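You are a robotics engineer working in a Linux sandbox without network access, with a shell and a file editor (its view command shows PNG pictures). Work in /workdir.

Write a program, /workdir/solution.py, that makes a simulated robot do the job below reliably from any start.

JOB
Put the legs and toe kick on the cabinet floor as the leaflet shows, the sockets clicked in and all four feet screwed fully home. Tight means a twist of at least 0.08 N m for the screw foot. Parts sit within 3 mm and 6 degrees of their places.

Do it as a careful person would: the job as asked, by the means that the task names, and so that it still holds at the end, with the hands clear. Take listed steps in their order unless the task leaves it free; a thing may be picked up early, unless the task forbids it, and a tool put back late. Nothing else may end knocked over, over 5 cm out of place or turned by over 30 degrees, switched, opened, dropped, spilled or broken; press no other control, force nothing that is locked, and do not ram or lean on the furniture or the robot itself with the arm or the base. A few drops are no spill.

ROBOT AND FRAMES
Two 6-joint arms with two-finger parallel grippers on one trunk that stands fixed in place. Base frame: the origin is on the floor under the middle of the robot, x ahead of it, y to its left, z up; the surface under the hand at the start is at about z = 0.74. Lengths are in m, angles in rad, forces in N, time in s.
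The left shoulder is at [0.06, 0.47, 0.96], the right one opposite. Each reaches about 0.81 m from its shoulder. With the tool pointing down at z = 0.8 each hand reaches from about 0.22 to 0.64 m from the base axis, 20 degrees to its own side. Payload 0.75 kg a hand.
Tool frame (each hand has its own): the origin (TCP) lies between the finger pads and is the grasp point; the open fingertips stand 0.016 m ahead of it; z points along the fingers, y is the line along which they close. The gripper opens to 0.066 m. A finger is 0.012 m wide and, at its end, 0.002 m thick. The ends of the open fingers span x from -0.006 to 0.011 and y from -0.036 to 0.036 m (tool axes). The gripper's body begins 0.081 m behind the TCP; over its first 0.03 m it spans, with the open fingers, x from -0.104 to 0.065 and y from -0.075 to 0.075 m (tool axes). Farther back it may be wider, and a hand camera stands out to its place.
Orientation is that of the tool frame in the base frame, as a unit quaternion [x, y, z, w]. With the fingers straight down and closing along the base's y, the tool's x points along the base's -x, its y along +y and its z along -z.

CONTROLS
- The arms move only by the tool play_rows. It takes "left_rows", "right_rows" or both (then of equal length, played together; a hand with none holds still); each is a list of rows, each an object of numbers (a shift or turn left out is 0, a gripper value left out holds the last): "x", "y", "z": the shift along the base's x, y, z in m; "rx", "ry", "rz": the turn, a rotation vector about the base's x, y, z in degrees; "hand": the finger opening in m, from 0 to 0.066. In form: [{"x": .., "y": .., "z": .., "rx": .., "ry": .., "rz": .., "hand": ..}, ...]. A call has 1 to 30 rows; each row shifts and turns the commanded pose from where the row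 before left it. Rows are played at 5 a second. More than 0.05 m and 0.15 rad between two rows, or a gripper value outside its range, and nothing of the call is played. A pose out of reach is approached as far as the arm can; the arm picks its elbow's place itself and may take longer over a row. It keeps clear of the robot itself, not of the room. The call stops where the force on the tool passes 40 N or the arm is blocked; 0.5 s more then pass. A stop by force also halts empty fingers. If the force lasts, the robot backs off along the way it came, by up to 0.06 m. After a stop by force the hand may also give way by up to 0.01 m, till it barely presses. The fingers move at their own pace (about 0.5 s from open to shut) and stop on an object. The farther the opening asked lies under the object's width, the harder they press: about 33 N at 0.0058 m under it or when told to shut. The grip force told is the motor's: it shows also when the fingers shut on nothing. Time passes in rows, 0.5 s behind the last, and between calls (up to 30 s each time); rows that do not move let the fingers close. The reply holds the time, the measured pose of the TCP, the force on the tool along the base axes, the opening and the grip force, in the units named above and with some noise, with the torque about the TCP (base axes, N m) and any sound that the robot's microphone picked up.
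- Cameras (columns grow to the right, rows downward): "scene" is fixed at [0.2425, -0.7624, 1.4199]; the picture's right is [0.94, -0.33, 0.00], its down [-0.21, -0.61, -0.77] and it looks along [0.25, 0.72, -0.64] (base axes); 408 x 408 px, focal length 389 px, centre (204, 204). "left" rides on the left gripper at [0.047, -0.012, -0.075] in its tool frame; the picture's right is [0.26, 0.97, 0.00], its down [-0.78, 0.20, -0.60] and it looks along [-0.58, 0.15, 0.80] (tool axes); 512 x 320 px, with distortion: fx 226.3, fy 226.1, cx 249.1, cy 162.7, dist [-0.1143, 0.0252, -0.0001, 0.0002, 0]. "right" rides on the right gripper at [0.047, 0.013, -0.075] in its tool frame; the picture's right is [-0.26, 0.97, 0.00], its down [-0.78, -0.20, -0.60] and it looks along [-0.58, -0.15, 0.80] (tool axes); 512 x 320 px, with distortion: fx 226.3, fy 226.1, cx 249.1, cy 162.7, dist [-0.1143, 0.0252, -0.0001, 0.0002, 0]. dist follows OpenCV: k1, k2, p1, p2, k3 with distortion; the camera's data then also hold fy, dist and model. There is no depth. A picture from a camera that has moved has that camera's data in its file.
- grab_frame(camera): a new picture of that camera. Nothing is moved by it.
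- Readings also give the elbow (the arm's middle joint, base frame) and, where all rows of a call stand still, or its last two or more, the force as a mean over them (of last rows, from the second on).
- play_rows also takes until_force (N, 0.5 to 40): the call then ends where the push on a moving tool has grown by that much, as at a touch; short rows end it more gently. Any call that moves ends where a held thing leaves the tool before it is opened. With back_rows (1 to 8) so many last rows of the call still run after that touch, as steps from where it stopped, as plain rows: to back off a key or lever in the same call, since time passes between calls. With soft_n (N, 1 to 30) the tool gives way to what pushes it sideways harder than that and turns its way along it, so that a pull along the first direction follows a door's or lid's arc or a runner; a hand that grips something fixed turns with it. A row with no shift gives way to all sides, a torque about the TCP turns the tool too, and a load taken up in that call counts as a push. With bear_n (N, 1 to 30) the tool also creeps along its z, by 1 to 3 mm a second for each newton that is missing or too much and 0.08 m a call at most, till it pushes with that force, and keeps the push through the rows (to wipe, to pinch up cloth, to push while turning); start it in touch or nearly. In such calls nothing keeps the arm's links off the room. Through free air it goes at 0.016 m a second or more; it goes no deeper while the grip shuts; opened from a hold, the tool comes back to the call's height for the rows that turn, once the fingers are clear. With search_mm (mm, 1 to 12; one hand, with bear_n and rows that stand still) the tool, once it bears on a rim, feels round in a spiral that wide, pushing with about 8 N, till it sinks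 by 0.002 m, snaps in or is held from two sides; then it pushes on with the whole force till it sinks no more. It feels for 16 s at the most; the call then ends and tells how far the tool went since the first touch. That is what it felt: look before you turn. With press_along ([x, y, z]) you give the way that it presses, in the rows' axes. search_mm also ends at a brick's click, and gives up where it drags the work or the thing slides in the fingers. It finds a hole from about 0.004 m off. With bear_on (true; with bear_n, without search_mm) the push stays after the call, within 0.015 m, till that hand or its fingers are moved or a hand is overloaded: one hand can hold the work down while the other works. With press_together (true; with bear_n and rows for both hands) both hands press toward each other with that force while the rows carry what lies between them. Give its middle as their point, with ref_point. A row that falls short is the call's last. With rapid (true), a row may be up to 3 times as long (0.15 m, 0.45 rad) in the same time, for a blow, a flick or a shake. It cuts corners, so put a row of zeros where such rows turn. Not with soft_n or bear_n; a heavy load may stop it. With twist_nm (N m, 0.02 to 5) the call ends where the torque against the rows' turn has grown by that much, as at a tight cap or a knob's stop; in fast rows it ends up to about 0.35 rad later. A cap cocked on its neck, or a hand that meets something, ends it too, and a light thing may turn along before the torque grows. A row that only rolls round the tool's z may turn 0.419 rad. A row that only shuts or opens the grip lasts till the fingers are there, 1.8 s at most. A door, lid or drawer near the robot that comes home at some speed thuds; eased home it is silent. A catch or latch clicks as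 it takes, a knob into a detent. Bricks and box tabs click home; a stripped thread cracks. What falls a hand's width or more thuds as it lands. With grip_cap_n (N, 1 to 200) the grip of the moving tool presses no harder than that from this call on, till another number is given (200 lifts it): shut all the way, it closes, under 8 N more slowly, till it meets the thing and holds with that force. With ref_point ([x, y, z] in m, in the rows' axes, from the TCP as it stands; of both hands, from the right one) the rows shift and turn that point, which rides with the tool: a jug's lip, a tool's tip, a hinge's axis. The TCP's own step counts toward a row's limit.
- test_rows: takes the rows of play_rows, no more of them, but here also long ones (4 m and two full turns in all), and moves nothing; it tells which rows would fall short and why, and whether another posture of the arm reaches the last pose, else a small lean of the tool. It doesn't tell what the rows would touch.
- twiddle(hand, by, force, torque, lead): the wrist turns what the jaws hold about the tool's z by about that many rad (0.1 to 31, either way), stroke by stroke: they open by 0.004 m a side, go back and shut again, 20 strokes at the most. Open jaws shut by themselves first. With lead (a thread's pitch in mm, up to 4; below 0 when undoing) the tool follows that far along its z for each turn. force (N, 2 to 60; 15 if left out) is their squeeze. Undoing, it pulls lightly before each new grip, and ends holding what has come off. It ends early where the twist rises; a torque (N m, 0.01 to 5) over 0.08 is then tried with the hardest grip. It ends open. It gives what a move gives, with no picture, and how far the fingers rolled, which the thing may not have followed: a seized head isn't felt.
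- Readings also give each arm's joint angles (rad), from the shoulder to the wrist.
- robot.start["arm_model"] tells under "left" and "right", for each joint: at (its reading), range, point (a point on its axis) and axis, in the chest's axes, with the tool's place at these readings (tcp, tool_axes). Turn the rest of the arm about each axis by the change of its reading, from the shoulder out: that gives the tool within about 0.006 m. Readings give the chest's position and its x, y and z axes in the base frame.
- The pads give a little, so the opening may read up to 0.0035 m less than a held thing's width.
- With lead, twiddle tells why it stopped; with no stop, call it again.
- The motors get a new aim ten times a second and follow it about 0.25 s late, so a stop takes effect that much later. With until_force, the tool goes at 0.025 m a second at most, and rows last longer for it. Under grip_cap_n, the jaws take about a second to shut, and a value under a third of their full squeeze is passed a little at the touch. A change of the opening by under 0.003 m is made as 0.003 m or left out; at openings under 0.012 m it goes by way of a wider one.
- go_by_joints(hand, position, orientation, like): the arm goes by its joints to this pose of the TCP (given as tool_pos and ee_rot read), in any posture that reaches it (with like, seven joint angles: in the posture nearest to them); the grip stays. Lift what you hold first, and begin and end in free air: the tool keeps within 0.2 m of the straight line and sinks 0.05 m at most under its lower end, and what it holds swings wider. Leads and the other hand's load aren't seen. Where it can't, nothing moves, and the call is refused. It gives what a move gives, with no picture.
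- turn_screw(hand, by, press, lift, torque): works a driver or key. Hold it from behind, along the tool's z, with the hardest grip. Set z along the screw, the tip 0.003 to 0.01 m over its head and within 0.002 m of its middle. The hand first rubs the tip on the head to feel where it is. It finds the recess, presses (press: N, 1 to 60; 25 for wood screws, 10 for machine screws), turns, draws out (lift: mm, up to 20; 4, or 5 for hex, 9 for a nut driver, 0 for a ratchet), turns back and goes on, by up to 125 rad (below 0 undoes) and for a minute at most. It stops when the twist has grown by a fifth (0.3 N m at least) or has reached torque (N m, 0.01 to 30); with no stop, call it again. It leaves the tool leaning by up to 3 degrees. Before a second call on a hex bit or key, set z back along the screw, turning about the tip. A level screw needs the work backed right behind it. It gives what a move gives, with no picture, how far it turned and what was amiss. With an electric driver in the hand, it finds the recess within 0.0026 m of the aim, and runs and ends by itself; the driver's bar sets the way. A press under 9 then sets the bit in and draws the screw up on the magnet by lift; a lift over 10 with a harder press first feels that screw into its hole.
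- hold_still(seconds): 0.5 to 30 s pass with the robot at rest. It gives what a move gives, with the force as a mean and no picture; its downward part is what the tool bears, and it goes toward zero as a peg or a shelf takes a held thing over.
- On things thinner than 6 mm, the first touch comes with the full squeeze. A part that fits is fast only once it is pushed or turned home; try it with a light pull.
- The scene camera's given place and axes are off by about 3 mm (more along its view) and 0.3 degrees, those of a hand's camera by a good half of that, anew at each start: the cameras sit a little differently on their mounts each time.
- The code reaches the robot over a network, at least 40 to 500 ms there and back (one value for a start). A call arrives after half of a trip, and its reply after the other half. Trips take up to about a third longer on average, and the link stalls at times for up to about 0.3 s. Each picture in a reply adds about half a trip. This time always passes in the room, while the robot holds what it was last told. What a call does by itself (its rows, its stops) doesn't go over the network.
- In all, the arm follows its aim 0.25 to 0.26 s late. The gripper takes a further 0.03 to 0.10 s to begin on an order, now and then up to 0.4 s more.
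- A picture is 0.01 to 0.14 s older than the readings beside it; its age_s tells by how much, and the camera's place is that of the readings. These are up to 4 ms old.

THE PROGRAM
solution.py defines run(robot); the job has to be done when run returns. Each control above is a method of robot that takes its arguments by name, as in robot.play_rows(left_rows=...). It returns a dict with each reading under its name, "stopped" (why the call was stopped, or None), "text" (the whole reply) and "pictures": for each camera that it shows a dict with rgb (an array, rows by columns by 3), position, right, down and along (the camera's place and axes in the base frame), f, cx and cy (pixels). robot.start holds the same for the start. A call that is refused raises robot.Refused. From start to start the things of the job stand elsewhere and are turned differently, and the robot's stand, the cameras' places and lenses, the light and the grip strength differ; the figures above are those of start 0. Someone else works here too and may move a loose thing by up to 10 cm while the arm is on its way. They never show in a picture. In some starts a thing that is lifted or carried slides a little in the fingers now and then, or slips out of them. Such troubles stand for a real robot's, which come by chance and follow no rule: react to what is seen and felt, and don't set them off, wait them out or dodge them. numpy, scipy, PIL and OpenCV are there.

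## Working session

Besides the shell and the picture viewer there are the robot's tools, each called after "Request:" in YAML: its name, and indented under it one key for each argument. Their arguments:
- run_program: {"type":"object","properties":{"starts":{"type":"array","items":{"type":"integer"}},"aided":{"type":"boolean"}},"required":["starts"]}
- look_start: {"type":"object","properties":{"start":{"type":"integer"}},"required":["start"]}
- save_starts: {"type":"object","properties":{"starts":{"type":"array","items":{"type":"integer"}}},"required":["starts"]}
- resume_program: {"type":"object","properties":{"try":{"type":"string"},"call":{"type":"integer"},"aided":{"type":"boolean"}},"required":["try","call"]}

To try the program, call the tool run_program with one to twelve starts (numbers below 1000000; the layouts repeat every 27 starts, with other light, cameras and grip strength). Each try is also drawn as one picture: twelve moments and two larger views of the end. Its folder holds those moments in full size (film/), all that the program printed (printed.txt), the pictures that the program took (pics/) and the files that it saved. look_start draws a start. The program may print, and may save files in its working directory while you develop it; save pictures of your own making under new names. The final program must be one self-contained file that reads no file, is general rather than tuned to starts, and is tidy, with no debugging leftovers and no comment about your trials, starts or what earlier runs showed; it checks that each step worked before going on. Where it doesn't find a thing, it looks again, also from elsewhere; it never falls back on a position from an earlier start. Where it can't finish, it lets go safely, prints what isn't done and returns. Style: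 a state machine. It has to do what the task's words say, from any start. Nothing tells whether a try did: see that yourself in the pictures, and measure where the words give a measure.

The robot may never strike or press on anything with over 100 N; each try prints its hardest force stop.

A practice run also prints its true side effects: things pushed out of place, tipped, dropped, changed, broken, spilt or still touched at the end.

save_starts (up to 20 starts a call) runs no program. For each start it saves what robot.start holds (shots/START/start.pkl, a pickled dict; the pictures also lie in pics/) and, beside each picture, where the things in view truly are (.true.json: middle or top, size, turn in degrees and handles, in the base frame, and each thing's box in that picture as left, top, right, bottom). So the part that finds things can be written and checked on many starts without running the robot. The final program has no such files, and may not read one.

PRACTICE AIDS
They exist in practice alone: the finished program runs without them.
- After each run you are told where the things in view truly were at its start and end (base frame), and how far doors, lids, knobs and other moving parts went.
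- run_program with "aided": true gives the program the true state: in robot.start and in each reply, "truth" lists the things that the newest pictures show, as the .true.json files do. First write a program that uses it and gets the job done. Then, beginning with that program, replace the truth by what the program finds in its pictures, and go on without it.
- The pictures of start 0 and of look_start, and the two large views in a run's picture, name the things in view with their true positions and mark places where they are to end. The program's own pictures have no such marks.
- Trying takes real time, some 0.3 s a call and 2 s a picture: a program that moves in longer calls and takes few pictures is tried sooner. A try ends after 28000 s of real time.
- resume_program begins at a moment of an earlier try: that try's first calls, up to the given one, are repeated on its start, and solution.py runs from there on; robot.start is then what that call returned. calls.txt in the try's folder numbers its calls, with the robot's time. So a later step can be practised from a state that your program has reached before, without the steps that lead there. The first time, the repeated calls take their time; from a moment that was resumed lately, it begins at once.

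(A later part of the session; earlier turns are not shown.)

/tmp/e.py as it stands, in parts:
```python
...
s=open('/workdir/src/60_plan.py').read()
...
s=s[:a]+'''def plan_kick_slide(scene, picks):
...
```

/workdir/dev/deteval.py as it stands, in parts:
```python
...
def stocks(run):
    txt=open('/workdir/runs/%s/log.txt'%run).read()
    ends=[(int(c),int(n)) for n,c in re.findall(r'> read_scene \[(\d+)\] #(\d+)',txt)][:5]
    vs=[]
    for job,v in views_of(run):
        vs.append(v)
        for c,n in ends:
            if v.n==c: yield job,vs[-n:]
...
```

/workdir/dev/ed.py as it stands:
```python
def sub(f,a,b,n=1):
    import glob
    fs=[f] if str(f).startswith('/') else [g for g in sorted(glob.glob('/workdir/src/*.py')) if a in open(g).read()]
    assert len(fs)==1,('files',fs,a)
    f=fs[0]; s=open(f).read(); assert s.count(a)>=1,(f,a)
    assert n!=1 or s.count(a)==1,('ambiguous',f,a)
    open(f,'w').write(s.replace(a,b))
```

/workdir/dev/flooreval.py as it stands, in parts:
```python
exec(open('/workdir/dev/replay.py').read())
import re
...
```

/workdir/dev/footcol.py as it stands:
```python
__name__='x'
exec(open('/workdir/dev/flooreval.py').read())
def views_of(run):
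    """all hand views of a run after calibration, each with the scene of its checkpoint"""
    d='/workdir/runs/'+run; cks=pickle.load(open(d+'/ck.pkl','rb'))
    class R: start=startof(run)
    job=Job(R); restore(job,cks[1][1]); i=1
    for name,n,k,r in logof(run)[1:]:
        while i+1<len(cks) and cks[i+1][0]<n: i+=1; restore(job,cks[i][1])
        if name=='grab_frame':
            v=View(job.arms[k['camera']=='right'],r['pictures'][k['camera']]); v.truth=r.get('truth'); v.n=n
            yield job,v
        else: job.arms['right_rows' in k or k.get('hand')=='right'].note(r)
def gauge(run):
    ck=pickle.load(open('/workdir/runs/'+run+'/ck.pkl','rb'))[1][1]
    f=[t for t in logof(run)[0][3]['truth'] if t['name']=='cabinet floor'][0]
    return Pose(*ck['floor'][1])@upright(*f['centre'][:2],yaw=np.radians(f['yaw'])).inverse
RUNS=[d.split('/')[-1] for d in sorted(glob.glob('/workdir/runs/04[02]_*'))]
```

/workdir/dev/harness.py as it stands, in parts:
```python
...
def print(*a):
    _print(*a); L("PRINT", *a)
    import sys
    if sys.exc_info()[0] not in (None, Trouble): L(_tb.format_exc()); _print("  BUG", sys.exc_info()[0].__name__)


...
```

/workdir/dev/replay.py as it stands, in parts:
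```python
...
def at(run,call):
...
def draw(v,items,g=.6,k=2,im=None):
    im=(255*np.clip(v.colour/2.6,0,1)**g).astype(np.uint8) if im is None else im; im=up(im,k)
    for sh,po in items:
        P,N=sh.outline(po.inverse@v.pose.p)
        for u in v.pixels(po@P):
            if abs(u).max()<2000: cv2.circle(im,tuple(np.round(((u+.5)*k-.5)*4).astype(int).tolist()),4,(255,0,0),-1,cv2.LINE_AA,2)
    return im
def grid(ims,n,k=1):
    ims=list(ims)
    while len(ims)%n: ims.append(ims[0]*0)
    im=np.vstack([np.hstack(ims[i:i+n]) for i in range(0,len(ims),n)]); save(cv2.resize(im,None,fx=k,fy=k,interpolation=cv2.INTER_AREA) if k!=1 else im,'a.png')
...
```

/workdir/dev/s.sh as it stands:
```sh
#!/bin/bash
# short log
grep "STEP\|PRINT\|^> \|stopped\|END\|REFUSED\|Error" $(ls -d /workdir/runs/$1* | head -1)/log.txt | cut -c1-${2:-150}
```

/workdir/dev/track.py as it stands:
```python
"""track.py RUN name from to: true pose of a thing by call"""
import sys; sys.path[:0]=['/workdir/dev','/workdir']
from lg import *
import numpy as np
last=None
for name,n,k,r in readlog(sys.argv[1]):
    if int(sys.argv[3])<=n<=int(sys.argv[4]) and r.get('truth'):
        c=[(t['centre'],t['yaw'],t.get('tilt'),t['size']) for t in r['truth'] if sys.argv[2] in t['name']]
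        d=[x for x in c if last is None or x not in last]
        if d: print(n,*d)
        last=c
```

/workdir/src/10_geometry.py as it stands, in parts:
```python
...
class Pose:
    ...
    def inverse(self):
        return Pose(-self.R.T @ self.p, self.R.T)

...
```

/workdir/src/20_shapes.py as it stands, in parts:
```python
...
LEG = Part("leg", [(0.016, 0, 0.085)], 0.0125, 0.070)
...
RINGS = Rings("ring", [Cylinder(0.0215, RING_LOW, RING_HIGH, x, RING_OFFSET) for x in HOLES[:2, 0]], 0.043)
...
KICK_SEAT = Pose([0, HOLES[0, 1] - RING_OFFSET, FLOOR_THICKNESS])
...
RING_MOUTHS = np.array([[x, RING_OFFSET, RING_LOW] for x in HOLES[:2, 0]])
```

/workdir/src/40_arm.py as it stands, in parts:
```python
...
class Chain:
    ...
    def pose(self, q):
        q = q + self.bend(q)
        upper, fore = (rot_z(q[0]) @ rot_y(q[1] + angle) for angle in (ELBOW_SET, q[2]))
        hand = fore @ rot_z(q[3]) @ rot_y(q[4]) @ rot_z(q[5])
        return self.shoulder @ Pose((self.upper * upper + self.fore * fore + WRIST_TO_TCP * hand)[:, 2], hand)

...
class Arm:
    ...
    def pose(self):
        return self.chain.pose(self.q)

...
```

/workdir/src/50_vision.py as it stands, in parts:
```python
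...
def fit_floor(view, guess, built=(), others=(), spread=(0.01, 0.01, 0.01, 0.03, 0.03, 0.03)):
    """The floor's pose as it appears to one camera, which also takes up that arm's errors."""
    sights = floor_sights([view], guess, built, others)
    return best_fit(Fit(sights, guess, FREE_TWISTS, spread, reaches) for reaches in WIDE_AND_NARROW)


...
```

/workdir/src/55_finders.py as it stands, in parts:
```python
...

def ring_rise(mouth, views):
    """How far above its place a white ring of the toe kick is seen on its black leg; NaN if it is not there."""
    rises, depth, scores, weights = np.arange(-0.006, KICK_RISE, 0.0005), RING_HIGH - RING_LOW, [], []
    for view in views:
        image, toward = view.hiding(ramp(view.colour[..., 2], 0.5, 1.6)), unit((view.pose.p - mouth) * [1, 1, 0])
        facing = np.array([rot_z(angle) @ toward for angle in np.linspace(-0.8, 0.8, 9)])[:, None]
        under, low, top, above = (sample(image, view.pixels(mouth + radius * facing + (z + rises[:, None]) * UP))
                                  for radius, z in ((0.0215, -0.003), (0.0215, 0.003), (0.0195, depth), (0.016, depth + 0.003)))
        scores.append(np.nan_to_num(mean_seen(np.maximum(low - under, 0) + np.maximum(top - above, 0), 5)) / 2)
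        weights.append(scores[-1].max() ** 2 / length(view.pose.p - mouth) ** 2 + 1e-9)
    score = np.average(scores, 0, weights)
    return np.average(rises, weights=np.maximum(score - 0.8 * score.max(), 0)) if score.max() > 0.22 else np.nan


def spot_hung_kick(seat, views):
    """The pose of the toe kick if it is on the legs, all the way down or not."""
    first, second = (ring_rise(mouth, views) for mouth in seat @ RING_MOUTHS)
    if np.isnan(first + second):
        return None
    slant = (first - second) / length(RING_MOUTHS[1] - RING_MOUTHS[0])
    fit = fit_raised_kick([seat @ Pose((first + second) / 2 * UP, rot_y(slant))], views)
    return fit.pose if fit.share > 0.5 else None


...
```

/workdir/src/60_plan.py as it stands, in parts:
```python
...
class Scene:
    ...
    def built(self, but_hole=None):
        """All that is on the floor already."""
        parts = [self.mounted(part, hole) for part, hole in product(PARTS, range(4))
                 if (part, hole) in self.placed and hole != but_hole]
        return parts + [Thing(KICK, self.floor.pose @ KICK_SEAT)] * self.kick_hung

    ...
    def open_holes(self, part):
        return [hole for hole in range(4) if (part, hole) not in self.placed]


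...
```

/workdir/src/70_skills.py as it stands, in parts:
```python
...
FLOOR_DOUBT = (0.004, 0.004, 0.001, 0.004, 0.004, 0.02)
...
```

Request:
run_program:
  starts: [54,55,56,57,58,59,60,61,62,63,64,65]
  aided: true

```text
start 54: the program ran to its end; ended at 1838 s after 814 calls; force stops 1, the hardest at 40 N; side effects: none; picture: runs/054_start54/film.png
truly, at the start (base frame, m): cabinet floor middle [0.408, 0.037, 0.749], turned -101.0 degrees; cabinet leg middle [0.629, 0.429, 0.782], turned -72.0 degrees; cabinet leg middle [0.471, 0.452, 0.782], turned -34.0 degrees; cabinet leg middle [0.721, -0.281, 0.782], turned -111.0 degrees; cabinet leg middle [0.453, -0.429, 0.782], turned 62.0 degrees; toe kick middle [0.617, 0.027, 0.781], turned 88.0 degrees; leg socket middle [0.403, 0.329, 0.76], turned 139.0 degrees; leg socket middle [0.627, 0.292, 0.76], turned 30.0 degrees; leg socket middle [0.302, 0.388, 0.76], turned -102.0 degrees; leg socket middle [0.511, 0.27, 0.76], turned -166.0 degrees; screw foot middle [0.532, -0.268, 0.757], turned -169.0 degrees; screw foot middle [0.332, -0.361, 0.757], turned -41.0 degrees; screw foot middle [0.413, -0.222, 0.757], turned -118.0 degrees; screw foot middle [0.329, -0.244, 0.757], turned -93.0 degrees; leaflet middle [0.802, 0.055, 0.873], turned -87.0 degrees
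truly, at the end (base frame, m): cabinet floor middle [0.403, 0.039, 0.749], turned -100.0 degrees; cabinet leg middle [0.502, 0.133, 0.806], turned 28.0 degrees; cabinet leg middle [0.373, 0.157, 0.806], turned -166.0 degrees; cabinet leg middle [0.334, -0.06, 0.806], turned -8.0 degrees; cabinet leg middle [0.462, -0.083, 0.806], turned 116.0 degrees; toe kick middle [0.343, 0.05, 0.799], turned -101.0 degrees; leg socket middle [0.501, 0.133, 0.768], turned 35.0 degrees; leg socket middle [0.334, -0.06, 0.768], turned -22.0 degrees; leg socket middle [0.462, -0.083, 0.768], turned -105.0 degrees; leg socket middle [0.373, 0.157, 0.768], turned 144.0 degrees; screw foot middle [0.373, 0.157, 0.847], turned 172.0 degrees; screw foot middle [0.502, 0.133, 0.847], turned 112.0 degrees; screw foot middle [0.462, -0.083, 0.847], turned -78.0 degrees; screw foot middle [0.334, -0.06, 0.847], turned -150.0 degrees
troubles 0 calls 814

start 55: the program ran to its end; ended at 1862 s after 774 calls; force stops 0; side effects: none; picture: runs/054_start55/film.png
truly, at the start (base frame, m): cabinet floor middle [0.411, 0.032, 0.749], turned -94.0 degrees; cabinet leg middle [0.43, 0.315, 0.782], turned -47.0 degrees; cabinet leg middle [0.7, 0.186, 0.782], turned 9.0 degrees; cabinet leg middle [0.364, -0.226, 0.782], turned -89.0 degrees; cabinet leg middle [0.612, -0.189, 0.782], turned 178.0 degrees; toe kick middle [0.621, 0.02, 0.781], turned -90.0 degrees; leg socket middle [0.353, 0.32, 0.76], turned -18.0 degrees; leg socket middle [0.402, 0.449, 0.76], turned -118.0 degrees; leg socket middle [0.549, 0.245, 0.76], turned -70.0 degrees; leg socket middle [0.678, 0.31, 0.76], turned 173.0 degrees; screw foot middle [0.38, -0.36, 0.757], turned -117.0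 degrees; screw foot middle [0.463, -0.224, 0.757], turned 177.0 degrees; screw foot middle [0.298, -0.313, 0.757], turned -62.0 degrees; screw foot middle [0.539, -0.234, 0.757], turned 169.0 degrees
truly, at the end (base frame, m): cabinet floor middle [0.357, -0.005, 0.749], turned -94.0 degrees; cabinet leg middle [0.445, 0.098, 0.806], turned -168.0 degrees; cabinet leg middle [0.315, 0.108, 0.806], turned 67.0 degrees; cabinet leg middle [0.428, -0.121, 0.806], turned -56.0 degrees; cabinet leg middle [0.299, -0.111, 0.806], turned 139.0 degrees; toe kick middle [0.296, -0.001, 0.799], turned -94.0 degrees; leg socket middle [0.315, 0.108, 0.768], turned -54.0 degrees; leg socket middle [0.428, -0.121, 0.768], turned -117.0 degrees; leg socket middle [0.445, 0.098, 0.768], turned -173.0 degrees; leg socket middle [0.298, -0.111, 0.768], turned 123.0 degrees; screw foot middle [0.445, 0.098, 0.847], turned 81.0 degrees; screw foot middle [0.428, -0.121, 0.847], turned -143.0 degrees; screw foot middle [0.299, -0.111, 0.847], turned -98.0 degrees; screw foot middle [0.315, 0.108, 0.847], turned -34.0 degrees
troubles 0 calls 774

start 56: the program ran to its end; ended at 2160 s after 912 calls; force stops 7, the hardest at 40 N; side effects: none; picture: runs/054_start56/film.png
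truly, at the start (base frame, m): cabinet floor middle [0.465, -0.06, 0.749], turned -93.0 degrees; cabinet leg middle [0.638, 0.16, 0.782], turned 177.0 degrees; cabinet leg middle [0.705, 0.171, 0.782], turned 70.0 degrees; cabinet leg middle [0.642, -0.372, 0.782], turned -80.0 degrees; cabinet leg middle [0.581, -0.427, 0.782], turned 30.0 degrees; toe kick middle [0.671, -0.13, 0.781], turned -90.0 degrees; leg socket middle [0.551, 0.341, 0.76], turned 172.0 degrees; leg socket middle [0.363, 0.185, 0.76], turned 145.0 degrees; leg socket middle [0.405, 0.309, 0.76], turned 110.0 degrees; leg socket middle [0.48, 0.213, 0.76], turned -179.0 degrees; screw foot middle [0.457, -0.453, 0.757], turned -130.0 degrees; screw foot middle [0.478, -0.3, 0.757], turned -82.0 degrees; screw foot middle [0.666, -0.523, 0.757], turned 162.0 degrees; screw foot middle [0.397, -0.279, 0.757], turned 174.0 degrees
truly, at the end (base frame, m): cabinet floor middle [0.391, 0.001, 0.749], turned -94.0 degrees; cabinet leg middle [0.478, 0.106, 0.806], turned -45.0 degrees; cabinet leg middle [0.348, 0.114, 0.806], turned -143.0 degrees; cabinet leg middle [0.334, -0.106, 0.806], turned -49.0 degrees; cabinet leg middle [0.464, -0.114, 0.806], turned 104.0 degrees; toe kick middle [0.331, 0.005, 0.799], turned -94.0 degrees; leg socket middle [0.478, 0.105, 0.768], turned 59.0 degrees; leg socket middle [0.348, 0.114, 0.768], turned 125.0 degrees; leg socket middle [0.464, -0.114, 0.768], turned 127.0 degrees; leg socket middle [0.334, -0.106, 0.768], turned 156.0 degrees; screw foot middle [0.348, 0.114, 0.847], turned -106.0 degrees; screw foot middle [0.334, -0.106, 0.847], turned -94.0 degrees; screw foot middle [0.478, 0.106, 0.847], turned 46.0 degrees; screw foot middle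 [0.464, -0.114, 0.847], turned -137.0 degrees
troubles 0 calls 912

start 57: the program ran to its end; ended at 2063 s after 961 calls; force stops 2, the hardest at 40 N; side effects: none; picture: runs/054_start57/film.png
truly, at the start (base frame, m): cabinet floor middle [0.399, 0.023, 0.749], turned -89.0 degrees; cabinet leg middle [0.509, 0.34, 0.782], turned -134.0 degrees; cabinet leg middle [0.619, 0.396, 0.782], turned -179.0 degrees; cabinet leg middle [0.472, -0.265, 0.782], turned 87.0 degrees; cabinet leg middle [0.339, -0.303, 0.782], turned -152.0 degrees; toe kick middle [0.621, 0.02, 0.781], turned -90.0 degrees; leg socket middle [0.326, 0.276, 0.76], turned -72.0 degrees; leg socket middle [0.382, 0.38, 0.76], turned -32.0 degrees; leg socket middle [0.517, 0.239, 0.76], turned -107.0 degrees; leg socket middle [0.467, 0.447, 0.76], turned -93.0 degrees; screw foot middle [0.335, -0.207, 0.757], turned -104.0 degrees; screw foot middle [0.552, -0.347, 0.757], turned 103.0 degrees; screw foot middle [0.465, -0.2, 0.757], turned -75.0 degrees; screw foot middle [0.475, -0.348, 0.757], turned -52.0 degrees
truly, at the end (base frame, m): cabinet floor middle [0.367, 0.008, 0.749], turned -88.0 degrees; cabinet leg middle [0.445, 0.12, 0.806], turned 68.0 degrees; cabinet leg middle [0.314, 0.116, 0.806], turned -10.0 degrees; cabinet leg middle [0.451, -0.099, 0.806], turned -134.0 degrees; cabinet leg middle [0.321, -0.103, 0.806], turned 88.0 degrees; toe kick middle [0.306, 0.007, 0.799], turned -88.0 degrees; leg socket middle [0.314, 0.117, 0.768], turned -101.0 degrees; leg socket middle [0.321, -0.103, 0.768], turned -71.0 degrees; leg socket middle [0.444, 0.121, 0.768], turned 166.0 degrees; leg socket middle [0.45, -0.099, 0.768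], turned -98.0 degrees; screw foot middle [0.321, -0.103, 0.847], turned 63.0 degrees; screw foot middle [0.445, 0.12, 0.847], turned -92.0 degrees; screw foot middle [0.451, -0.099, 0.847], turned 42.0 degrees; screw foot middle [0.314, 0.116, 0.847], turned 147.0 degrees
LEGS: the leg is not where it was
LEGS: the leg is not where it was
KICK: the toe kick is not on the legs
FEET: the foot is not where it was
troubles 4 calls 961

start 58: the program ran to its end; ended at 1972 s after 867 calls; force stops 0; side effects: none; picture: runs/054_start58/film.png
truly, at the start (base frame, m): cabinet floor middle [0.411, -0.057, 0.749], turned 4.0 degrees; cabinet leg middle [0.471, 0.178, 0.782], turned -131.0 degrees; cabinet leg middle [0.484, 0.243, 0.782], turned -170.0 degrees; cabinet leg middle [0.344, -0.248, 0.782], turned 98.0 degrees; cabinet leg middle [0.689, -0.353, 0.782], turned 166.0 degrees; toe kick middle [0.629, -0.038, 0.781], turned 92.0 degrees; leg socket middle [0.62, 0.177, 0.76], turned 66.0 degrees; leg socket middle [0.368, 0.321, 0.76], turned -92.0 degrees; leg socket middle [0.587, 0.421, 0.76], turned 137.0 degrees; leg socket middle [0.341, 0.226, 0.76], turned 145.0 degrees; screw foot middle [0.46, -0.286, 0.757], turned 143.0 degrees; screw foot middle [0.282, -0.38, 0.757], turned -111.0 degrees; screw foot middle [0.592, -0.441, 0.757], turned 141.0 degrees; screw foot middle [0.388, -0.416, 0.757], turned 73.0 degrees
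truly, at the end (base frame, m): cabinet floor middle [0.37, -0.027, 0.749], turned -78.0 degrees; cabinet leg middle [0.426, 0.097, 0.806], turned 136.0 degrees; cabinet leg middle [0.298, 0.07, 0.806], turned 122.0 degrees; cabinet leg middle [0.471, -0.118, 0.806], turned 151.0 degrees; cabinet leg middle [0.344, -0.145, 0.806], turned 135.0 degrees; toe kick middle [0.311, -0.039, 0.799], turned -78.0 degrees; leg socket middle [0.298, 0.07, 0.768], turned -66.0 degrees; leg socket middle [0.344, -0.145, 0.768], turned -144.0 degrees; leg socket middle [0.471, -0.118, 0.768], turned 145.0 degrees; leg socket middle [0.425, 0.097, 0.768], turned 72.0 degrees; screw foot middle [0.471, -0.118, 0.847], turned -151.0 degrees; screw foot middle [0.344, -0.145, 0.847], turned 173.0 degrees; screw foot middle [0.426, 0.097, 0.847], turned -22.0 degrees; screw foot middle [0.298, 0.07, 0.847], turned 8.0 degrees
LEGS: the leg is not where it was
troubles 1 calls 867

start 59: the program ran to its end; ended at 1705 s after 748 calls; force stops 0; side effects: none; picture: runs/054_start59/film.png
truly, at the start (base frame, m): cabinet floor middle [0.417, -0.014, 0.749], turned -86.0 degrees; cabinet leg middle [0.422, 0.308, 0.782], turned 30.0 degrees; cabinet leg middle [0.542, 0.266, 0.782], turned 139.0 degrees; cabinet leg middle [0.447, -0.251, 0.782], turned 45.0 degrees; cabinet leg middle [0.538, -0.222, 0.782], turned 164.0 degrees; toe kick middle [0.621, 0.02, 0.781], turned -90.0 degrees; leg socket middle [0.618, 0.293, 0.76], turned -111.0 degrees; leg socket middle [0.408, 0.395, 0.76], turned -91.0 degrees; leg socket middle [0.578, 0.446, 0.76], turned -56.0 degrees; leg socket middle [0.459, 0.222, 0.76], turned 122.0 degrees; screw foot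 middle [0.642, -0.258, 0.757], turned 109.0 degrees; screw foot middle [0.617, -0.341, 0.757], turned -69.0 degrees; screw foot middle [0.36, -0.319, 0.757], turned 20.0 degrees; screw foot middle [0.35, -0.237, 0.757], turned 18.0 degrees
truly, at the end (base frame, m): cabinet floor middle [0.364, -0.001, 0.749], turned -87.0 degrees; cabinet leg middle [0.309, 0.106, 0.806], turned 167.0 degrees; cabinet leg middle [0.438, 0.113, 0.806], turned -40.0 degrees; cabinet leg middle [0.45, -0.107, 0.806], turned 98.0 degrees; cabinet leg middle [0.32, -0.113, 0.806], turned 168.0 degrees; toe kick middle [0.304, -0.005, 0.799], turned -87.0 degrees; leg socket middle [0.32, -0.114, 0.768], turned -154.0 degrees; leg socket middle [0.438, 0.113, 0.768], turned -167.0 degrees; leg socket middle [0.45, -0.107, 0.768], turned -62.0 degrees; leg socket middle [0.308, 0.106, 0.768], turned 86.0 degrees; screw foot middle [0.309, 0.106, 0.847], turned -163.0 degrees; screw foot middle [0.438, 0.113, 0.847], turned -105.0 degrees; screw foot middle [0.45, -0.107, 0.847], turned 75.0 degrees; screw foot middle [0.32, -0.113, 0.847], turned -35.0 degrees
troubles 0 calls 748

start 60: the program ran to its end; ended at 1700 s after 794 calls; force stops 0; side effects: none; picture: runs/054_start60/film.png
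truly, at the start (base frame, m): cabinet floor middle [0.41, -0.066, 0.749], turned -89.0 degrees; cabinet leg middle [0.591, 0.113, 0.782], turned 110.0 degrees; cabinet leg middle [0.659, 0.175, 0.782], turned 112.0 degrees; cabinet leg middle [0.296, -0.392, 0.782], turned -22.0 degrees; cabinet leg middle [0.383, -0.325, 0.782], turned 174.0 degrees; toe kick middle [0.621, -0.08, 0.781], turned -90.0 degrees; leg socket middle [0.588, 0.229, 0.76], turned -6.0 degrees; leg socket middle [0.578, 0.321, 0.76], turned -8.0 degrees; leg socket middle [0.462, 0.192, 0.76], turned -12.0 degrees; leg socket middle [0.353, 0.277, 0.76], turned -31.0 degrees; screw foot middle [0.646, -0.366, 0.757], turned -143.0 degrees; screw foot middle [0.527, -0.294, 0.757], turned 63.0 degrees; screw foot middle [0.375, -0.523, 0.757], turned 131.0 degrees; screw foot middle [0.518, -0.374, 0.757], turned 96.0 degrees
truly, at the end (base frame, m): cabinet floor middle [0.356, -0.015, 0.749], turned -92.0 degrees; cabinet leg middle [0.441, 0.091, 0.806], turned 110.0 degrees; cabinet leg middle [0.31, 0.096, 0.806], turned -142.0 degrees; cabinet leg middle [0.302, -0.123, 0.806], turned 5.0 degrees; cabinet leg middle [0.432, -0.128, 0.806], turned -140.0 degrees; toe kick middle [0.295, -0.013, 0.799], turned -92.0 degrees; leg socket middle [0.302, -0.123, 0.768], turned -48.0 degrees; leg socket middle [0.441, 0.091, 0.768], turned -109.0 degrees; leg socket middle [0.311, 0.096, 0.768], turned -37.0 degrees; leg socket middle [0.432, -0.128, 0.768], turned 3.0 degrees; screw foot middle [0.31, 0.096, 0.847], turned 110.0 degrees; screw foot middle [0.432, -0.128, 0.847], turned 111.0 degrees; screw foot middle [0.441, 0.091, 0.847], turned 94.0 degrees; screw foot middle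 [0.302, -0.123, 0.847], turned 130.0 degrees
troubles 0 calls 794

start 61: the program ran to its end; ended at 2026 s after 909 calls; force stops 0; side effects: none; picture: runs/054_start61/film.png
truly, at the start (base frame, m): cabinet floor middle [0.421, -0.152, 0.749], turned -87.0 degrees; cabinet leg middle [0.509, 0.063, 0.782], turned -147.0 degrees; cabinet leg middle [0.419, 0.076, 0.782], turned -40.0 degrees; cabinet leg middle [0.621, -0.412, 0.782], turned 51.0 degrees; cabinet leg middle [0.396, -0.418, 0.782], turned -146.0 degrees; toe kick middle [0.621, -0.13, 0.781], turned -90.0 degrees; leg socket middle [0.322, 0.095, 0.76], turned -63.0 degrees; leg socket middle [0.624, 0.233, 0.76], turned -178.0 degrees; leg socket middle [0.369, 0.226, 0.76], turned 102.0 degrees; leg socket middle [0.281, 0.227, 0.76], turned 97.0 degrees; screw foot middle [0.325, -0.383, 0.757], turned 105.0 degrees; screw foot middle [0.641, -0.337, 0.757], turned 97.0 degrees; screw foot middle [0.556, -0.377, 0.757], turned -86.0 degrees; screw foot middle [0.51, -0.52, 0.757], turned -107.0 degrees
truly, at the end (base frame, m): cabinet floor middle [0.35, -0.012, 0.749], turned -90.0 degrees; cabinet leg middle [0.43, 0.098, 0.806], turned 116.0 degrees; cabinet leg middle [0.3, 0.097, 0.806], turned -163.0 degrees; cabinet leg middle [0.301, -0.122, 0.806], turned 55.0 degrees; cabinet leg middle [0.431, -0.122, 0.806], turned -95.0 degrees; toe kick middle [0.289, -0.012, 0.799], turned -90.0 degrees; leg socket middle [0.3, 0.098, 0.768], turned 77.0 degrees; leg socket middle [0.43, -0.122, 0.768], turned -155.0 degrees; leg socket middle [0.3, -0.122, 0.768], turned 72.0 degrees; leg socket middle [0.43, 0.098, 0.768], turned 18.0 degrees; screw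 foot middle [0.301, -0.122, 0.847], turned 49.0 degrees; screw foot middle [0.3, 0.097, 0.847], turned 33.0 degrees; screw foot middle [0.431, -0.122, 0.847], turned -37.0 degrees; screw foot middle [0.43, 0.098, 0.847], turned 77.0 degrees
SOCKETS: the socket is not where it was
SOCKETS: the socket is not where it was
troubles 2 calls 909

start 62: the program ran to its end; ended at 1796 s after 821 calls; force stops 1, the hardest at 40 N; side effects: none; picture: runs/054_start62/film.png
truly, at the start (base frame, m): cabinet floor middle [0.462, 0.031, 0.749], turned -90.0 degrees; cabinet leg middle [0.621, 0.372, 0.782], turned 48.0 degrees; cabinet leg middle [0.56, 0.278, 0.782], turned -21.0 degrees; cabinet leg middle [0.486, -0.169, 0.782], turned -6.0 degrees; cabinet leg middle [0.616, -0.248, 0.782], turned 30.0 degrees; toe kick middle [0.662, 0.107, 0.781], turned 98.0 degrees; leg socket middle [0.386, 0.252, 0.76], turned 137.0 degrees; leg socket middle [0.496, 0.45, 0.76], turned -112.0 degrees; leg socket middle [0.479, 0.258, 0.76], turned -76.0 degrees; leg socket middle [0.396, 0.407, 0.76], turned -13.0 degrees; screw foot middle [0.418, -0.178, 0.757], turned -24.0 degrees; screw foot middle [0.474, -0.284, 0.757], turned -75.0 degrees; screw foot middle [0.36, -0.277, 0.757], turned -105.0 degrees; screw foot middle [0.584, -0.423, 0.757], turned 61.0 degrees
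truly, at the end (base frame, m): cabinet floor middle [0.393, 0.017, 0.749], turned -98.0 degrees; cabinet leg middle [0.358, 0.132, 0.806], turned -35.0 degrees; cabinet leg middle [0.487, 0.115, 0.806], turned 168.0 degrees; cabinet leg middle [0.458, -0.102, 0.806], turned 7.0 degrees; cabinet leg middle [0.329, -0.085, 0.806], turned 50.0 degrees; toe kick middle [0.333, 0.025, 0.799], turned -98.0 degrees; leg socket middle [0.329, -0.085, 0.768], turned 106.0 degrees; leg socket middle [0.458, -0.103, 0.768], turned -106.0 degrees; leg socket middle [0.358, 0.133, 0.768], turned -114.0 degrees; leg socket middle [0.487, 0.115, 0.768], turned -131.0 degrees; screw foot middle [0.458, -0.102, 0.847], turned -13.0 degrees; screw foot middle [0.358, 0.132, 0.847], turned -1.0 degrees; screw foot middle [0.329, -0.085, 0.847], turned -100.0 degrees; screw foot middle [0.487, 0.115, 0.847], turned 7.0 degrees
SOCKETS: the socket is not where it was
troubles 1 calls 821

start 63: the program ran to its end; ended at 1700 s after 754 calls; force stops 0; side effects: none; picture: runs/054_start63/film.png
truly, at the start (base frame, m): cabinet floor middle [0.425, -0.055, 0.749], turned -88.0 degrees; cabinet leg middle [0.486, 0.17, 0.782], turned -100.0 degrees; cabinet leg middle [0.405, 0.147, 0.782], turned 49.0 degrees; cabinet leg middle [0.588, -0.304, 0.782], turned -21.0 degrees; cabinet leg middle [0.429, -0.427, 0.782], turned 130.0 degrees; toe kick middle [0.621, -0.08, 0.781], turned -90.0 degrees; leg socket middle [0.409, 0.276, 0.76], turned 27.0 degrees; leg socket middle [0.313, 0.247, 0.76], turned 146.0 degrees; leg socket middle [0.618, 0.19, 0.76], turned 60.0 degrees; leg socket middle [0.512, 0.341, 0.76], turned 48.0 degrees; screw foot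 middle [0.56, -0.414, 0.757], turned -130.0 degrees; screw foot middle [0.335, -0.443, 0.757], turned -125.0 degrees; screw foot middle [0.456, -0.287, 0.757], turned -1.0 degrees; screw foot middle [0.343, -0.279, 0.757], turned -15.0 degrees
truly, at the end (base frame, m): cabinet floor middle [0.348, -0.049, 0.749], turned -77.0 degrees; cabinet leg middle [0.275, 0.046, 0.806], turned 63.0 degrees; cabinet leg middle [0.401, 0.075, 0.806], turned -69.0 degrees; cabinet leg middle [0.451, -0.139, 0.806], turned 10.0 degrees; cabinet leg middle [0.324, -0.168, 0.806], turned 52.0 degrees; toe kick middle [0.289, -0.063, 0.799], turned -77.0 degrees; leg socket middle [0.451, -0.138, 0.768], turned 70.0 degrees; leg socket middle [0.274, 0.046, 0.768], turned 147.0 degrees; leg socket middle [0.324, -0.168, 0.768], turned 37.0 degrees; leg socket middle [0.401, 0.076, 0.768], turned -40.0 degrees; screw foot middle [0.401, 0.075, 0.847], turned 63.0 degrees; screw foot middle [0.275, 0.046, 0.847], turned -124.0 degrees; screw foot middle [0.451, -0.139, 0.847], turned 23.0 degrees; screw foot middle [0.324, -0.168, 0.847], turned 152.0 degrees
troubles 0 calls 754

start 64: the program ran to its end; ended at 1776 s after 820 calls; force stops 1, the hardest at 40 N; side effects: none; picture: runs/054_start64/film.png
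truly, at the start (base frame, m): cabinet floor middle [0.47, 0.07, 0.749], turned -90.0 degrees; cabinet leg middle [0.434, 0.35, 0.782], turned -16.0 degrees; cabinet leg middle [0.47, 0.282, 0.782], turned 128.0 degrees; cabinet leg middle [0.633, -0.119, 0.782], turned -73.0 degrees; cabinet leg middle [0.422, -0.114, 0.782], turned -98.0 degrees; toe kick middle [0.671, 0.07, 0.781], turned -90.0 degrees; leg socket middle [0.39, 0.474, 0.76], turned -40.0 degrees; leg socket middle [0.357, 0.352, 0.76], turned 138.0 degrees; leg socket middle [0.577, 0.418, 0.76], turned -14.0 degrees; leg socket middle [0.636, 0.292, 0.76], turned -29.0 degrees; screw foot middle [0.44, -0.197, 0.757], turned -136.0 degrees; screw foot middle [0.481, -0.388, 0.757], turned -76.0 degrees; screw foot middle [0.413, -0.314, 0.757], turned 98.0 degrees; screw foot middle [0.561, -0.266, 0.757], turned 170.0 degrees
truly, at the end (base frame, m): cabinet floor middle [0.383, -0.01, 0.749], turned -94.0 degrees; cabinet leg middle [0.341, 0.103, 0.806], turned 139.0 degrees; cabinet leg middle [0.471, 0.094, 0.806], turned -10.0 degrees; cabinet leg middle [0.326, -0.116, 0.806], turned -135.0 degrees; cabinet leg middle [0.456, -0.125, 0.806], turned -38.0 degrees; toe kick middle [0.323, -0.006, 0.799], turned -94.0 degrees; leg socket middle [0.456, -0.125, 0.768], turned -43.0 degrees; leg socket middle [0.341, 0.103, 0.768], turned 103.0 degrees; leg socket middle [0.471, 0.094, 0.768], turned -127.0 degrees; leg socket middle [0.326, -0.116, 0.768], turned -60.0 degrees; screw foot middle [0.456, -0.125, 0.847], turned -112.0 degrees; screw foot middle [0.471, 0.094, 0.847], turned -89.0 degrees; screw foot middle [0.326, -0.116, 0.847], turned 29.0 degrees; screw foot middle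 [0.341, 0.103, 0.847], turned -34.0 degrees
troubles 0 calls 820

start 65: the program ran to its end; ended at 1640 s after 760 calls; force stops 1, the hardest at 40 N; side effects: none; picture: runs/054_start65/film.png
truly, at the start (base frame, m): cabinet floor middle [0.416, -0.05, 0.749], turned -87.0 degrees; cabinet leg middle [0.688, -0.146, 0.782], turned 23.0 degrees; cabinet leg middle [0.445, 0.232, 0.782], turned 166.0 degrees; cabinet leg middle [0.552, -0.287, 0.782], turned 55.0 degrees; cabinet leg middle [0.445, -0.312, 0.782], turned 158.0 degrees; toe kick middle [0.621, -0.08, 0.781], turned -90.0 degrees; leg socket middle [0.473, 0.363, 0.76], turned -45.0 degrees; leg socket middle [0.311, 0.302, 0.76], turned -134.0 degrees; leg socket middle [0.551, 0.231, 0.76], turned -173.0 degrees; leg socket middle [0.663, 0.132, 0.76], turned 142.0 degrees; screw foot middle [0.555, -0.471, 0.757], turned 90.0 degrees; screw foot middle [0.307, -0.361, 0.757], turned 159.0 degrees; screw foot middle [0.43, -0.521, 0.757], turned 168.0 degrees; screw foot middle [0.424, -0.39, 0.757], turned 72.0 degrees
truly, at the end (base frame, m): cabinet floor middle [0.363, -0.009, 0.749], turned -89.0 degrees; cabinet leg middle [0.312, 0.1, 0.806], turned 12.0 degrees; cabinet leg middle [0.441, 0.102, 0.806], turned 48.0 degrees; cabinet leg middle [0.315, -0.12, 0.806], turned 39.0 degrees; cabinet leg middle [0.445, -0.118, 0.806], turned -129.0 degrees; toe kick middle [0.303, -0.01, 0.799], turned -89.0 degrees; leg socket middle [0.441, 0.102, 0.768], turned -149.0 degrees; leg socket middle [0.311, 0.1, 0.768], turned -158.0 degrees; leg socket middle [0.445, -0.118, 0.768], turned -137.0 degrees; leg socket middle [0.315, -0.12, 0.768], turned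 107.0 degrees; screw foot middle [0.312, 0.1, 0.847], turned 15.0 degrees; screw foot middle [0.315, -0.12, 0.847], turned 110.0 degrees; screw foot middle [0.441, 0.102, 0.847], turned 27.0 degrees; screw foot middle [0.445, -0.118, 0.847], turned 152.0 degrees
troubles 0 calls 760
```

```bash
cd /workdir; dev/s.sh 054_start57 130 | sed -n '/STEP KICK/,/STEP FEET/p' | grep -v watch_kick | head -30; grep -B14 "not on the legs" runs/054_start57/log.txt | grep "=" | cut -c1-140; echo; for s in 54 56 57 62 64 65; do awk -v s=$s '/^> /{f=$2" "$3" "$4} /^  > /{g=$2} /passed its limit/{print s, f, g, $1,$2,$3,$4, substr($0,index($0,"p ["),24)}' runs/054_start$s/log.txt | cut -c1-130; done
```

```text
STEP KICK call 409 t910 cpu27
> pick_kick L <[-60.    0.   69.9] y-5.9 l50.2> <[-60.    0.   69.9] y-5.9 l50.2> #409
> stand_kick L <[580. 360. 740.] y-90.0 l0.0> #418
STEP KICK call 428 t960 cpu37
> pick_kick L <[ 0.  0. 70.] y180.0 l0.0> <[ 0.  0. 70.] y180.0 l0.0> #428
> hang_kick L #437
STEP KICK call 497 t1095 cpu39
> check_kick #497
PRINT KICK: the toe kick is not on the legs
STEP RECOVER call 502 t1110 cpu39
> take_stock #504
STEP KICK call 533 t1202 cpu41
> check_kick #533
STEP FEET call 540 t1228 cpu41
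    =kick_miss#493 1.3
  =fit_floor#499 <[367.9  11.9 738.2] y-88.2 l0.4> share 0.97 n 443
  =fit_floor#502 <[366.2  11.3 738.9] y-88.2 l0.3> share 0.95 n 378
  =ring_rise#502 nan
  =ring_rise#502 1.2

54 insert R 3 push_home #198 t503 r 4 p [461.3 -78.6 785.2] F 
56 insert R 3 push_home #176 t483 r 4 p [ 536.7 -171.4  788. ]
56 insert R 3 push_home #189 t504 r 4 p [ 537.4 -176.1  790.8]
56 insert R 3 push_home #200 t522 r 4 p [ 537.5 -177.4  791.1]
56 insert R 3 push_home #213 t543 r 4 p [ 539.  -175.8  790.7]
56 insert R 3 push_home #227 t566 r 4 p [ 535.6 -176.5  779.9]
56 insert L 2 push_home #268 t649 l 4 p [479.3 107.2 784.1] F 
56 screw L 2 stroke #875 t2048 l 20 p [479.7 109.3 866.5] F 
57 insert R 3 push_home #204 t482 r 4 p [457.4 -98.4 784.8] F 
57 screw R 3 stroke #619 t1369 r 20 p [451.8 -99.5 866.3] F 
62 insert L 2 push_home #203 t531 l 4 p [488.4 108.9 786.3] F 
64 pick_kick L <[ approach #398 t885 l 23 p [640.9 268.9 848.3] F 
65 insert R 3 push_home #173 t442 r 4 p [ 501.5 -155.6  786.1]
```

```bash
cd /workdir && sed -n '/^> insert R 3/,/check_seated/p' runs/054_start56/log.txt | awk '/check_seated/{exit} {print}' | grep -v "^      #\|^    #.*r 3 " | grep "push_home\|=lower\|stopped\|=fit_floor\|=fit_carried\|snap" | cut -c1-135 | head -30; python dev/track.py 054_start56 "floor" 160 232 | cut -c1-40
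cat > /tmp/a.py <<'E'
exec(open('/workdir/dev/replay.py').read())
ims=[];vs=[]
for c in (499,502):
    job,v=at('054_start57',c); sc=job.scene
    f=fit_floor(v,sc.floor.pose,sc.built(),sc.loose,FLOOR_DOUBT); v.pose=sc.floor.pose@f.pose.inverse@v.pose; vs.append(v)
    ims.append(draw(v,[(RINGS,sc.floor.pose@KICK_SEAT)]))
grid(ims,2,.75)
import inspect
src=open('/workdir/src/55_finders.py').read(); a=src.index('def ring_rise'); b=src.index('def spot_hung')
exec(src[a:b].replace("    return np.average(rises","    print([round(float(s.max()),2) for s in scores],round(score.max(),2))\n    return np.average(rises"))
for m in sc.floor.pose@KICK_SEAT@RING_MOUTHS: print(ring_rise(m,vs))
E
python /tmp/a.py
```

```text
  =fit_carried#167 <[-1.3 -0.7 37.5] y-126.4 l1.4>
  =fit_floor#167 <[465.1 -61.7 740.6] y-93.4 l0.1> share 0.93 n 167
  =lower#173 8.3
  > push_home R <[ 538.6 -176.7  786.2] y-73.2 l1.5> 8.3 #173
    #176 t483 r 4  p [ 536.7 -171.4  788. ] F [-17.   -8.8  -2.4] M [ 27. -30.  -5.] o39.5 stopped in row 2 (right hand): the force on 
  =fit_carried#181 <[ 0.3 -0.1 33.2] y-126.4 l3.7>
  =fit_floor#181 <[464.2 -63.3 740.7] y-93.7 l0.1> share 0.92 n 162
  =lower#187 8.1
  > push_home R <[ 537.  -180.   781.9] y-73.3 l3.6> 8.1 #187
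    #189 t504 r 4  p [ 537.4 -176.1  790.8] F [1.9 0.4 3. ] M [ -6. -13.   1.] o39.3 stopped in row 3 (right hand): the force on the to
  =fit_carried#194 <[ 0.5 -0.3 33.3] y-126.4 l4.4>
  =fit_floor#194 <[464.2 -63.2 740.5] y-93.7 l0.1> share 0.93 n 166
  =lower#197 16.1
  > push_home R <[ 537.2 -179.7  781.8] y-73.4 l4.3> 16.1 #197
    #200 t522 r 4  p [ 537.5 -177.4  791.1] F [-12.1  -7.2  -1.7] M [ 11. -45.   2.] o39.3 stopped in row 2 (right hand): the force on 
  =fit_carried#205 <[ 0.5 -0.3 33.2] y-126.4 l4.4>
  =fit_floor#205 <[464.2 -62.9 740.6] y-93.7 l0.1> share 0.92 n 164
  =lower#210 8.1
  > push_home R <[ 537.8 -180.5  781.9] y-73.5 l4.3> 8.1 #210
    #213 t543 r 4  p [ 539.  -175.8  790.7] F [-12.1  -6.7  -0.6] M [ 13. -43.   3.] o39.0 stopped in row 3 (right hand): the force on 
  =fit_carried#218 <[ 0.3 -0.2 33.2] y-126.4 l3.9>
  =fit_floor#218 <[464.2 -63.3 740.5] y-93.7 l0.1> share 0.92 n 163
  =lower#224 0.2
  > push_home R <[ 536.1 -179.9  781.8] y-73.5 l3.8> 0.2 #224
    #227 t566 r 4  p [ 535.6 -176.5  779.9] F [-7.4 -5.3  0.4] M [-24.  -7.   4.] o39.0 stopped in row 2 (right hand): the force on the
160 ([0.465, -0.059, 0.749], -93.0, 0, [
176 ([0.464, -0.061, 0.749], -93.0, 0, [
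177 ([0.465, -0.061, 0.749], -93.0, 0, [
224 ([0.464, -0.062, 0.749], -94.0, 0, [
227 ([0.463, -0.063, 0.749], -94.0, 0, [
228 ([0.464, -0.063, 0.749], -94.0, 0, [
229 ([0.463, -0.063, 0.749], -94.0, 0, [
[0.21, 0.18] 0.2
nan
[0.21, 0.27] 0.24
0.0011970722608701597
```

View /workdir/v/a.png

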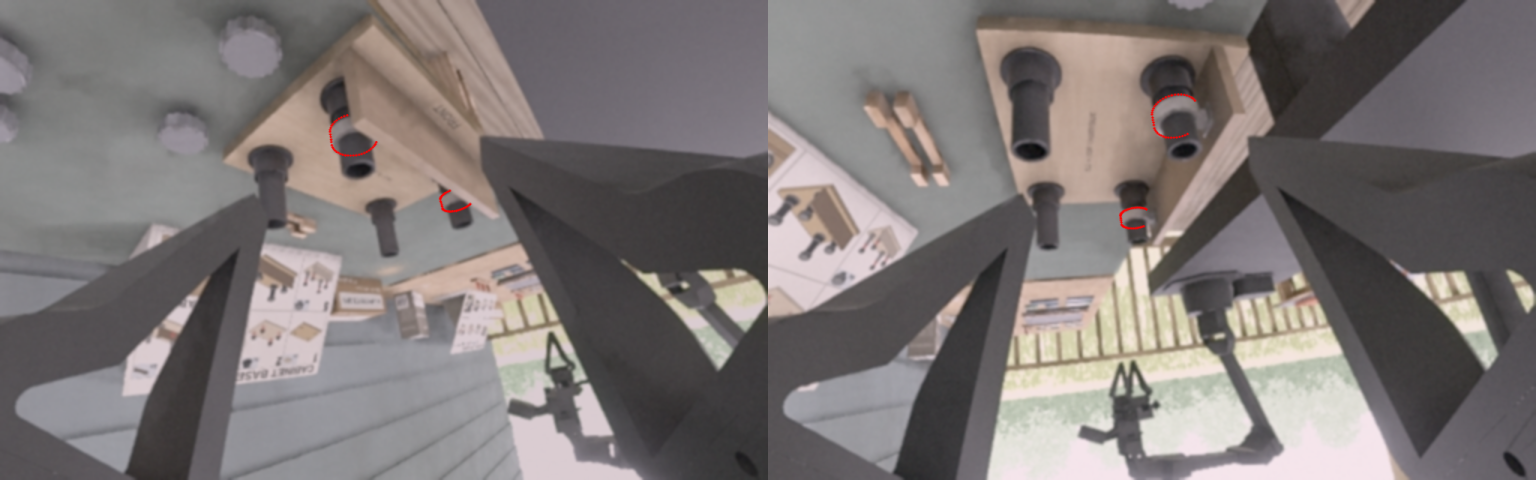

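```bash
cd /workdir && python - <<'E'
exec(open('/workdir/dev/ed.py').read())
sub(0,'if score.max() > 0.22 else np.nan','if score.max() > 0.1 else np.nan')
E
cat > /tmp/a.py <<'E'
exec(open('/workdir/dev/deteval.py').read())
import re,collections
_f=fit_raised_kick
def fit_raised_kick(*a):
    f=_f(*a); print('   fit %.2f'%f.share,end=''); return f
for run in ['045_start28','046_start29','047_start38','048_start43','050_start48','052_start53','054_start57']:
    k=0
    for job,vs in stocks(run):
        sc=job.scene
        if vs[-1].n<100 or sc.open_holes(LEG): continue
        k+=1
        if k>2: break
        print(run,vs[-1].n,fmt(spot_hung_kick(sc.floor.pose@KICK_SEAT,vs)))
    _logs.clear()
st=collections.defaultdict(list); tries=collections.Counter()
for d in sorted(glob.glob('/workdir/runs/04[024]_start*')+glob.glob('/workdir/runs/054_start*')):
    txt=open(d+'/log.txt').read()
    for m in re.finditer(r'^> insert (\w) (\d).*\n((?:  .*\n)+)',txt,re.M):
        b=m.group(3); kind=re.search(r'check_seated \w (\w+)',b); kind=kind and kind.group(1)
        P=re.findall(r'> push_home \w <\[ *([-\d.]+) +([-\d.]+).*> ([-\d.]+) #\d+\n(?:    #.*\n)*    = (\w+)',b)
        tries[kind,len(P)]+=1
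        if kind=='socket':
            for x,y,l,ok in P: st[int(round(float(l)/2)*2)].append(ok=='True')
        if len(P)>2: print(d[-11:],kind,m.group(1),P[0][:2],'reach %.0f'%np.hypot(float(P[0][0])-60,470-abs(float(P[0][1]))),[p[2] for p in P])
print(sorted(tries.items(),key=str)); print({k:(sum(v),len(v)) for k,v in sorted(st.items())})
E
python /tmp/a.py
```

```text
045_start28 416 None
045_start28 476 None
046_start29 431 None
047_start38 390 None
048_start43 402 None
050_start48 373 None
052_start53 414 None
052_start53 448 None
   fit 0.85054_start57 533 <[279.6   7.4 760.4] y-88.4 l0.3>
   fit 0.73054_start57 855 <[278.5   7.8 760.4] y-88.6 l0.3>
042_start23 leg L ('459.5', '97.8') reach 546 ['32.8', '23.4', '24.5', '0.5']
042_start27 leg L ('479.1', '122.') reach 545 ['26.5', '32.3', '-0.0']
042_start31 leg L ('427.3', '88.2') reach 530 ['18.7', '34.4', '32.2', '-1.8']
054_start54 foot L ('503.6', '127.4') reach 560 ['7.0', '7.3', '1.1']
054_start56 socket R ('538.6', '-176.7') reach 561 ['8.3', '8.1', '16.1', '8.1', '0.2']
054_start57 leg R ('452.5', '-96.8') reach 542 ['31.0', '31.6', '-0.5']
[(('foot', 1), 127), (('foot', 2), 4), (('foot', 3), 1), (('leg', 1), 160), (('leg', 2), 12), (('leg', 3), 2), (('leg', 4), 2), (('socket', 1), 174), (('socket', 2), 1), (('socket', 5), 1), ((None, 0), 1)]
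{-2: (7, 7), 0: (133, 133), 2: (20, 20), 8: (13, 17), 10: (3, 3), 16: (0, 1)}
```

```bash
cd /workdir && cat > /tmp/a.py <<'E'
import re,glob,collections,numpy as np
N=collections.Counter()
for d in sorted(glob.glob('/workdir/runs/0[345]*_start*')):
    try: txt=open(d+'/log.txt').read()
    except: continue
    if 'resume' in txt[:40]: continue
    for m in re.finditer(r'^> insert (\w) (\d).*\n((?:  .*\n)+)',txt,re.M):
        b=m.group(3); kind=re.search(r'check_seated \w (\w+)',b); kind=kind and kind.group(1)
        f=re.search(r'=fit_carried#\d+ <\[ *([-\d.]+) +([-\d.]+) +([-\d.]+) *\] y\S+ l([\d.]+)',b)
        if not(f and kind): continue
        x,y,z,l=map(float,f.groups()); dz=z-dict(socket=40,leg=70,foot=33)[kind]; N[kind]+=1
        if dz>3.5 or abs(x)>5 or l>5: print(d[-11:],kind,'x%.1f dz%.1f l%.1f'%(x,dz,l))
    for m in re.finditer(r'PRINT.*(slipped|sits badly).*',txt): 
        if 'forced' not in txt: print(d[-11:],m.group(0))
print(N)
E
python /tmp/a.py | tail -40
```

```text
/033_start3 PRINT KICK: the toe kick slipped out of the left hand
/033_start5 leg x5.1 dz1.6 l5.7
042_start21 PRINT KICK: the toe kick slipped out of the left hand
042_start25 PRINT KICK: the toe kick slipped out of the right hand
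044_start28 socket x1.1 dz4.6 l1.2
054_start65 foot x-0.8 dz4.3 l1.5
Counter({'socket': 234, 'leg': 229, 'foot': 153})
```

```bash
cd /workdir && for r in 033_start3 042_start21 042_start25; do grep -B40 "slipped out" runs/$r/log.txt | grep "^> \|PRINT\|^  #" | tail -8 | cut -c1-210; echo; done
```

```text
  #404 t1019 l 30  p [560.1 108.9 900.5] F [ 4.5 -2.7  6. ] M [ 26.  19. -24.] o36.0 
  #405 t1023 l 18  p [595.  117.2 853.9] F [ 4.2 -2.8  5.5] M [ 16.  26. -25.] o36.0 
  #409 t1028 l 4  p [594.2  77.7 809.2] F [-15.4   8.2   5.4] M [-9. 24. 13.] o12.0 
  #410 t1030 l 4  p [592.   79.5 823.7] F [  2.8  -1.6 -12. ] M [ -7. -15.  27.] o11.5 
> stand_kick L <[580. 360. 740.] y-90.0 l0.0> #410
  #411 t1035 l 21  p [585.4 421.2 874.4] F [21.6  2.2 -7.8] M [ 40. -21.  23.] o11.5 
  #412 t1037 l 9  p [586.7 421.  851.9] F [-7.6 -1.2 -0.9] M [ 15. -29.  23.] o0.0 stopped in row 5 (left hand): the held thing left the tool; the commanded pose is now the measured one
PRINT KICK: the toe kick slipped out of the left hand

  #325 t721 l 7  p [512.2 334.5 979.3] F [14.1 -3.5 -0.7] M [ 4. 14. -1.] o66.0 
  #327 t728 l 30  p [581.  307.9 916.8] F [-21.4   5.5  -2.8] M [  0. -44.   1.] o36.0 
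  #328 t733 l 22  p [622.5 295.3 864.2] F [-27.2   7.6  -0.7] M [-16. -37.   4.] o36.0 
  #332 t738 l 4  p [620.2 296.5 805.5] F [-5.6  1.5  4.9] M [10.  5. -2.] o11.5 
  #333 t740 l 6  p [618.7 296.5 845.7] F [  1.2  -0.3 -10. ] M [-16. -36.   6.] o11.5 
> hang_kick L #333
  #334 t743 l 30  p [585. 304. 961.] F [-5.9  1.  -1.3] M [  0. -22.   1.] o0.0 stopped in row 9 (left hand): the held thing left the tool; the commanded pose is now the measured one
PRINT KICK: the toe kick slipped out of the left hand

  #449 t923 r 3  p [ 507.2 -129.5  981.8] F [-15.2 -11.9  -3. ] M [-16.   1.  -5.] o65.5 
  #451 t930 r 30  p [552.1 -76.6 886.5] F [-18.6  -9.8   2.8] M [-20.  17.  23.] o38.5 
  #452 t934 r 17  p [592.1 -72.2 856.4] F [-21.9  -9.6   2.7] M [  9. -12. -20.] o38.5 
  #459 t942 r 4  p [587.4 -72.2 800.1] F [ 2.9  2.3 -0.5] M [ 16. -11. -26.] o11.5 
  #460 t944 r 6  p [586.8 -73.2 837.8] F [  0.8   1.9 -11.7] M [  8. -20. -26.] o11.5 
> stand_kick R <[ 415. -360.  740.] y-90.0 l0.0> #460
  #461 t948 r 30  p [ 581.7 -184.8  865.9] F [-15.2  -4.   -0.8] M [  8. -23. -30.] o0.0 stopped in row 11 (right hand): the held thing left the tool; the commanded pose is now the measured one
PRINT KICK: the toe kick slipped out of the right hand
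```

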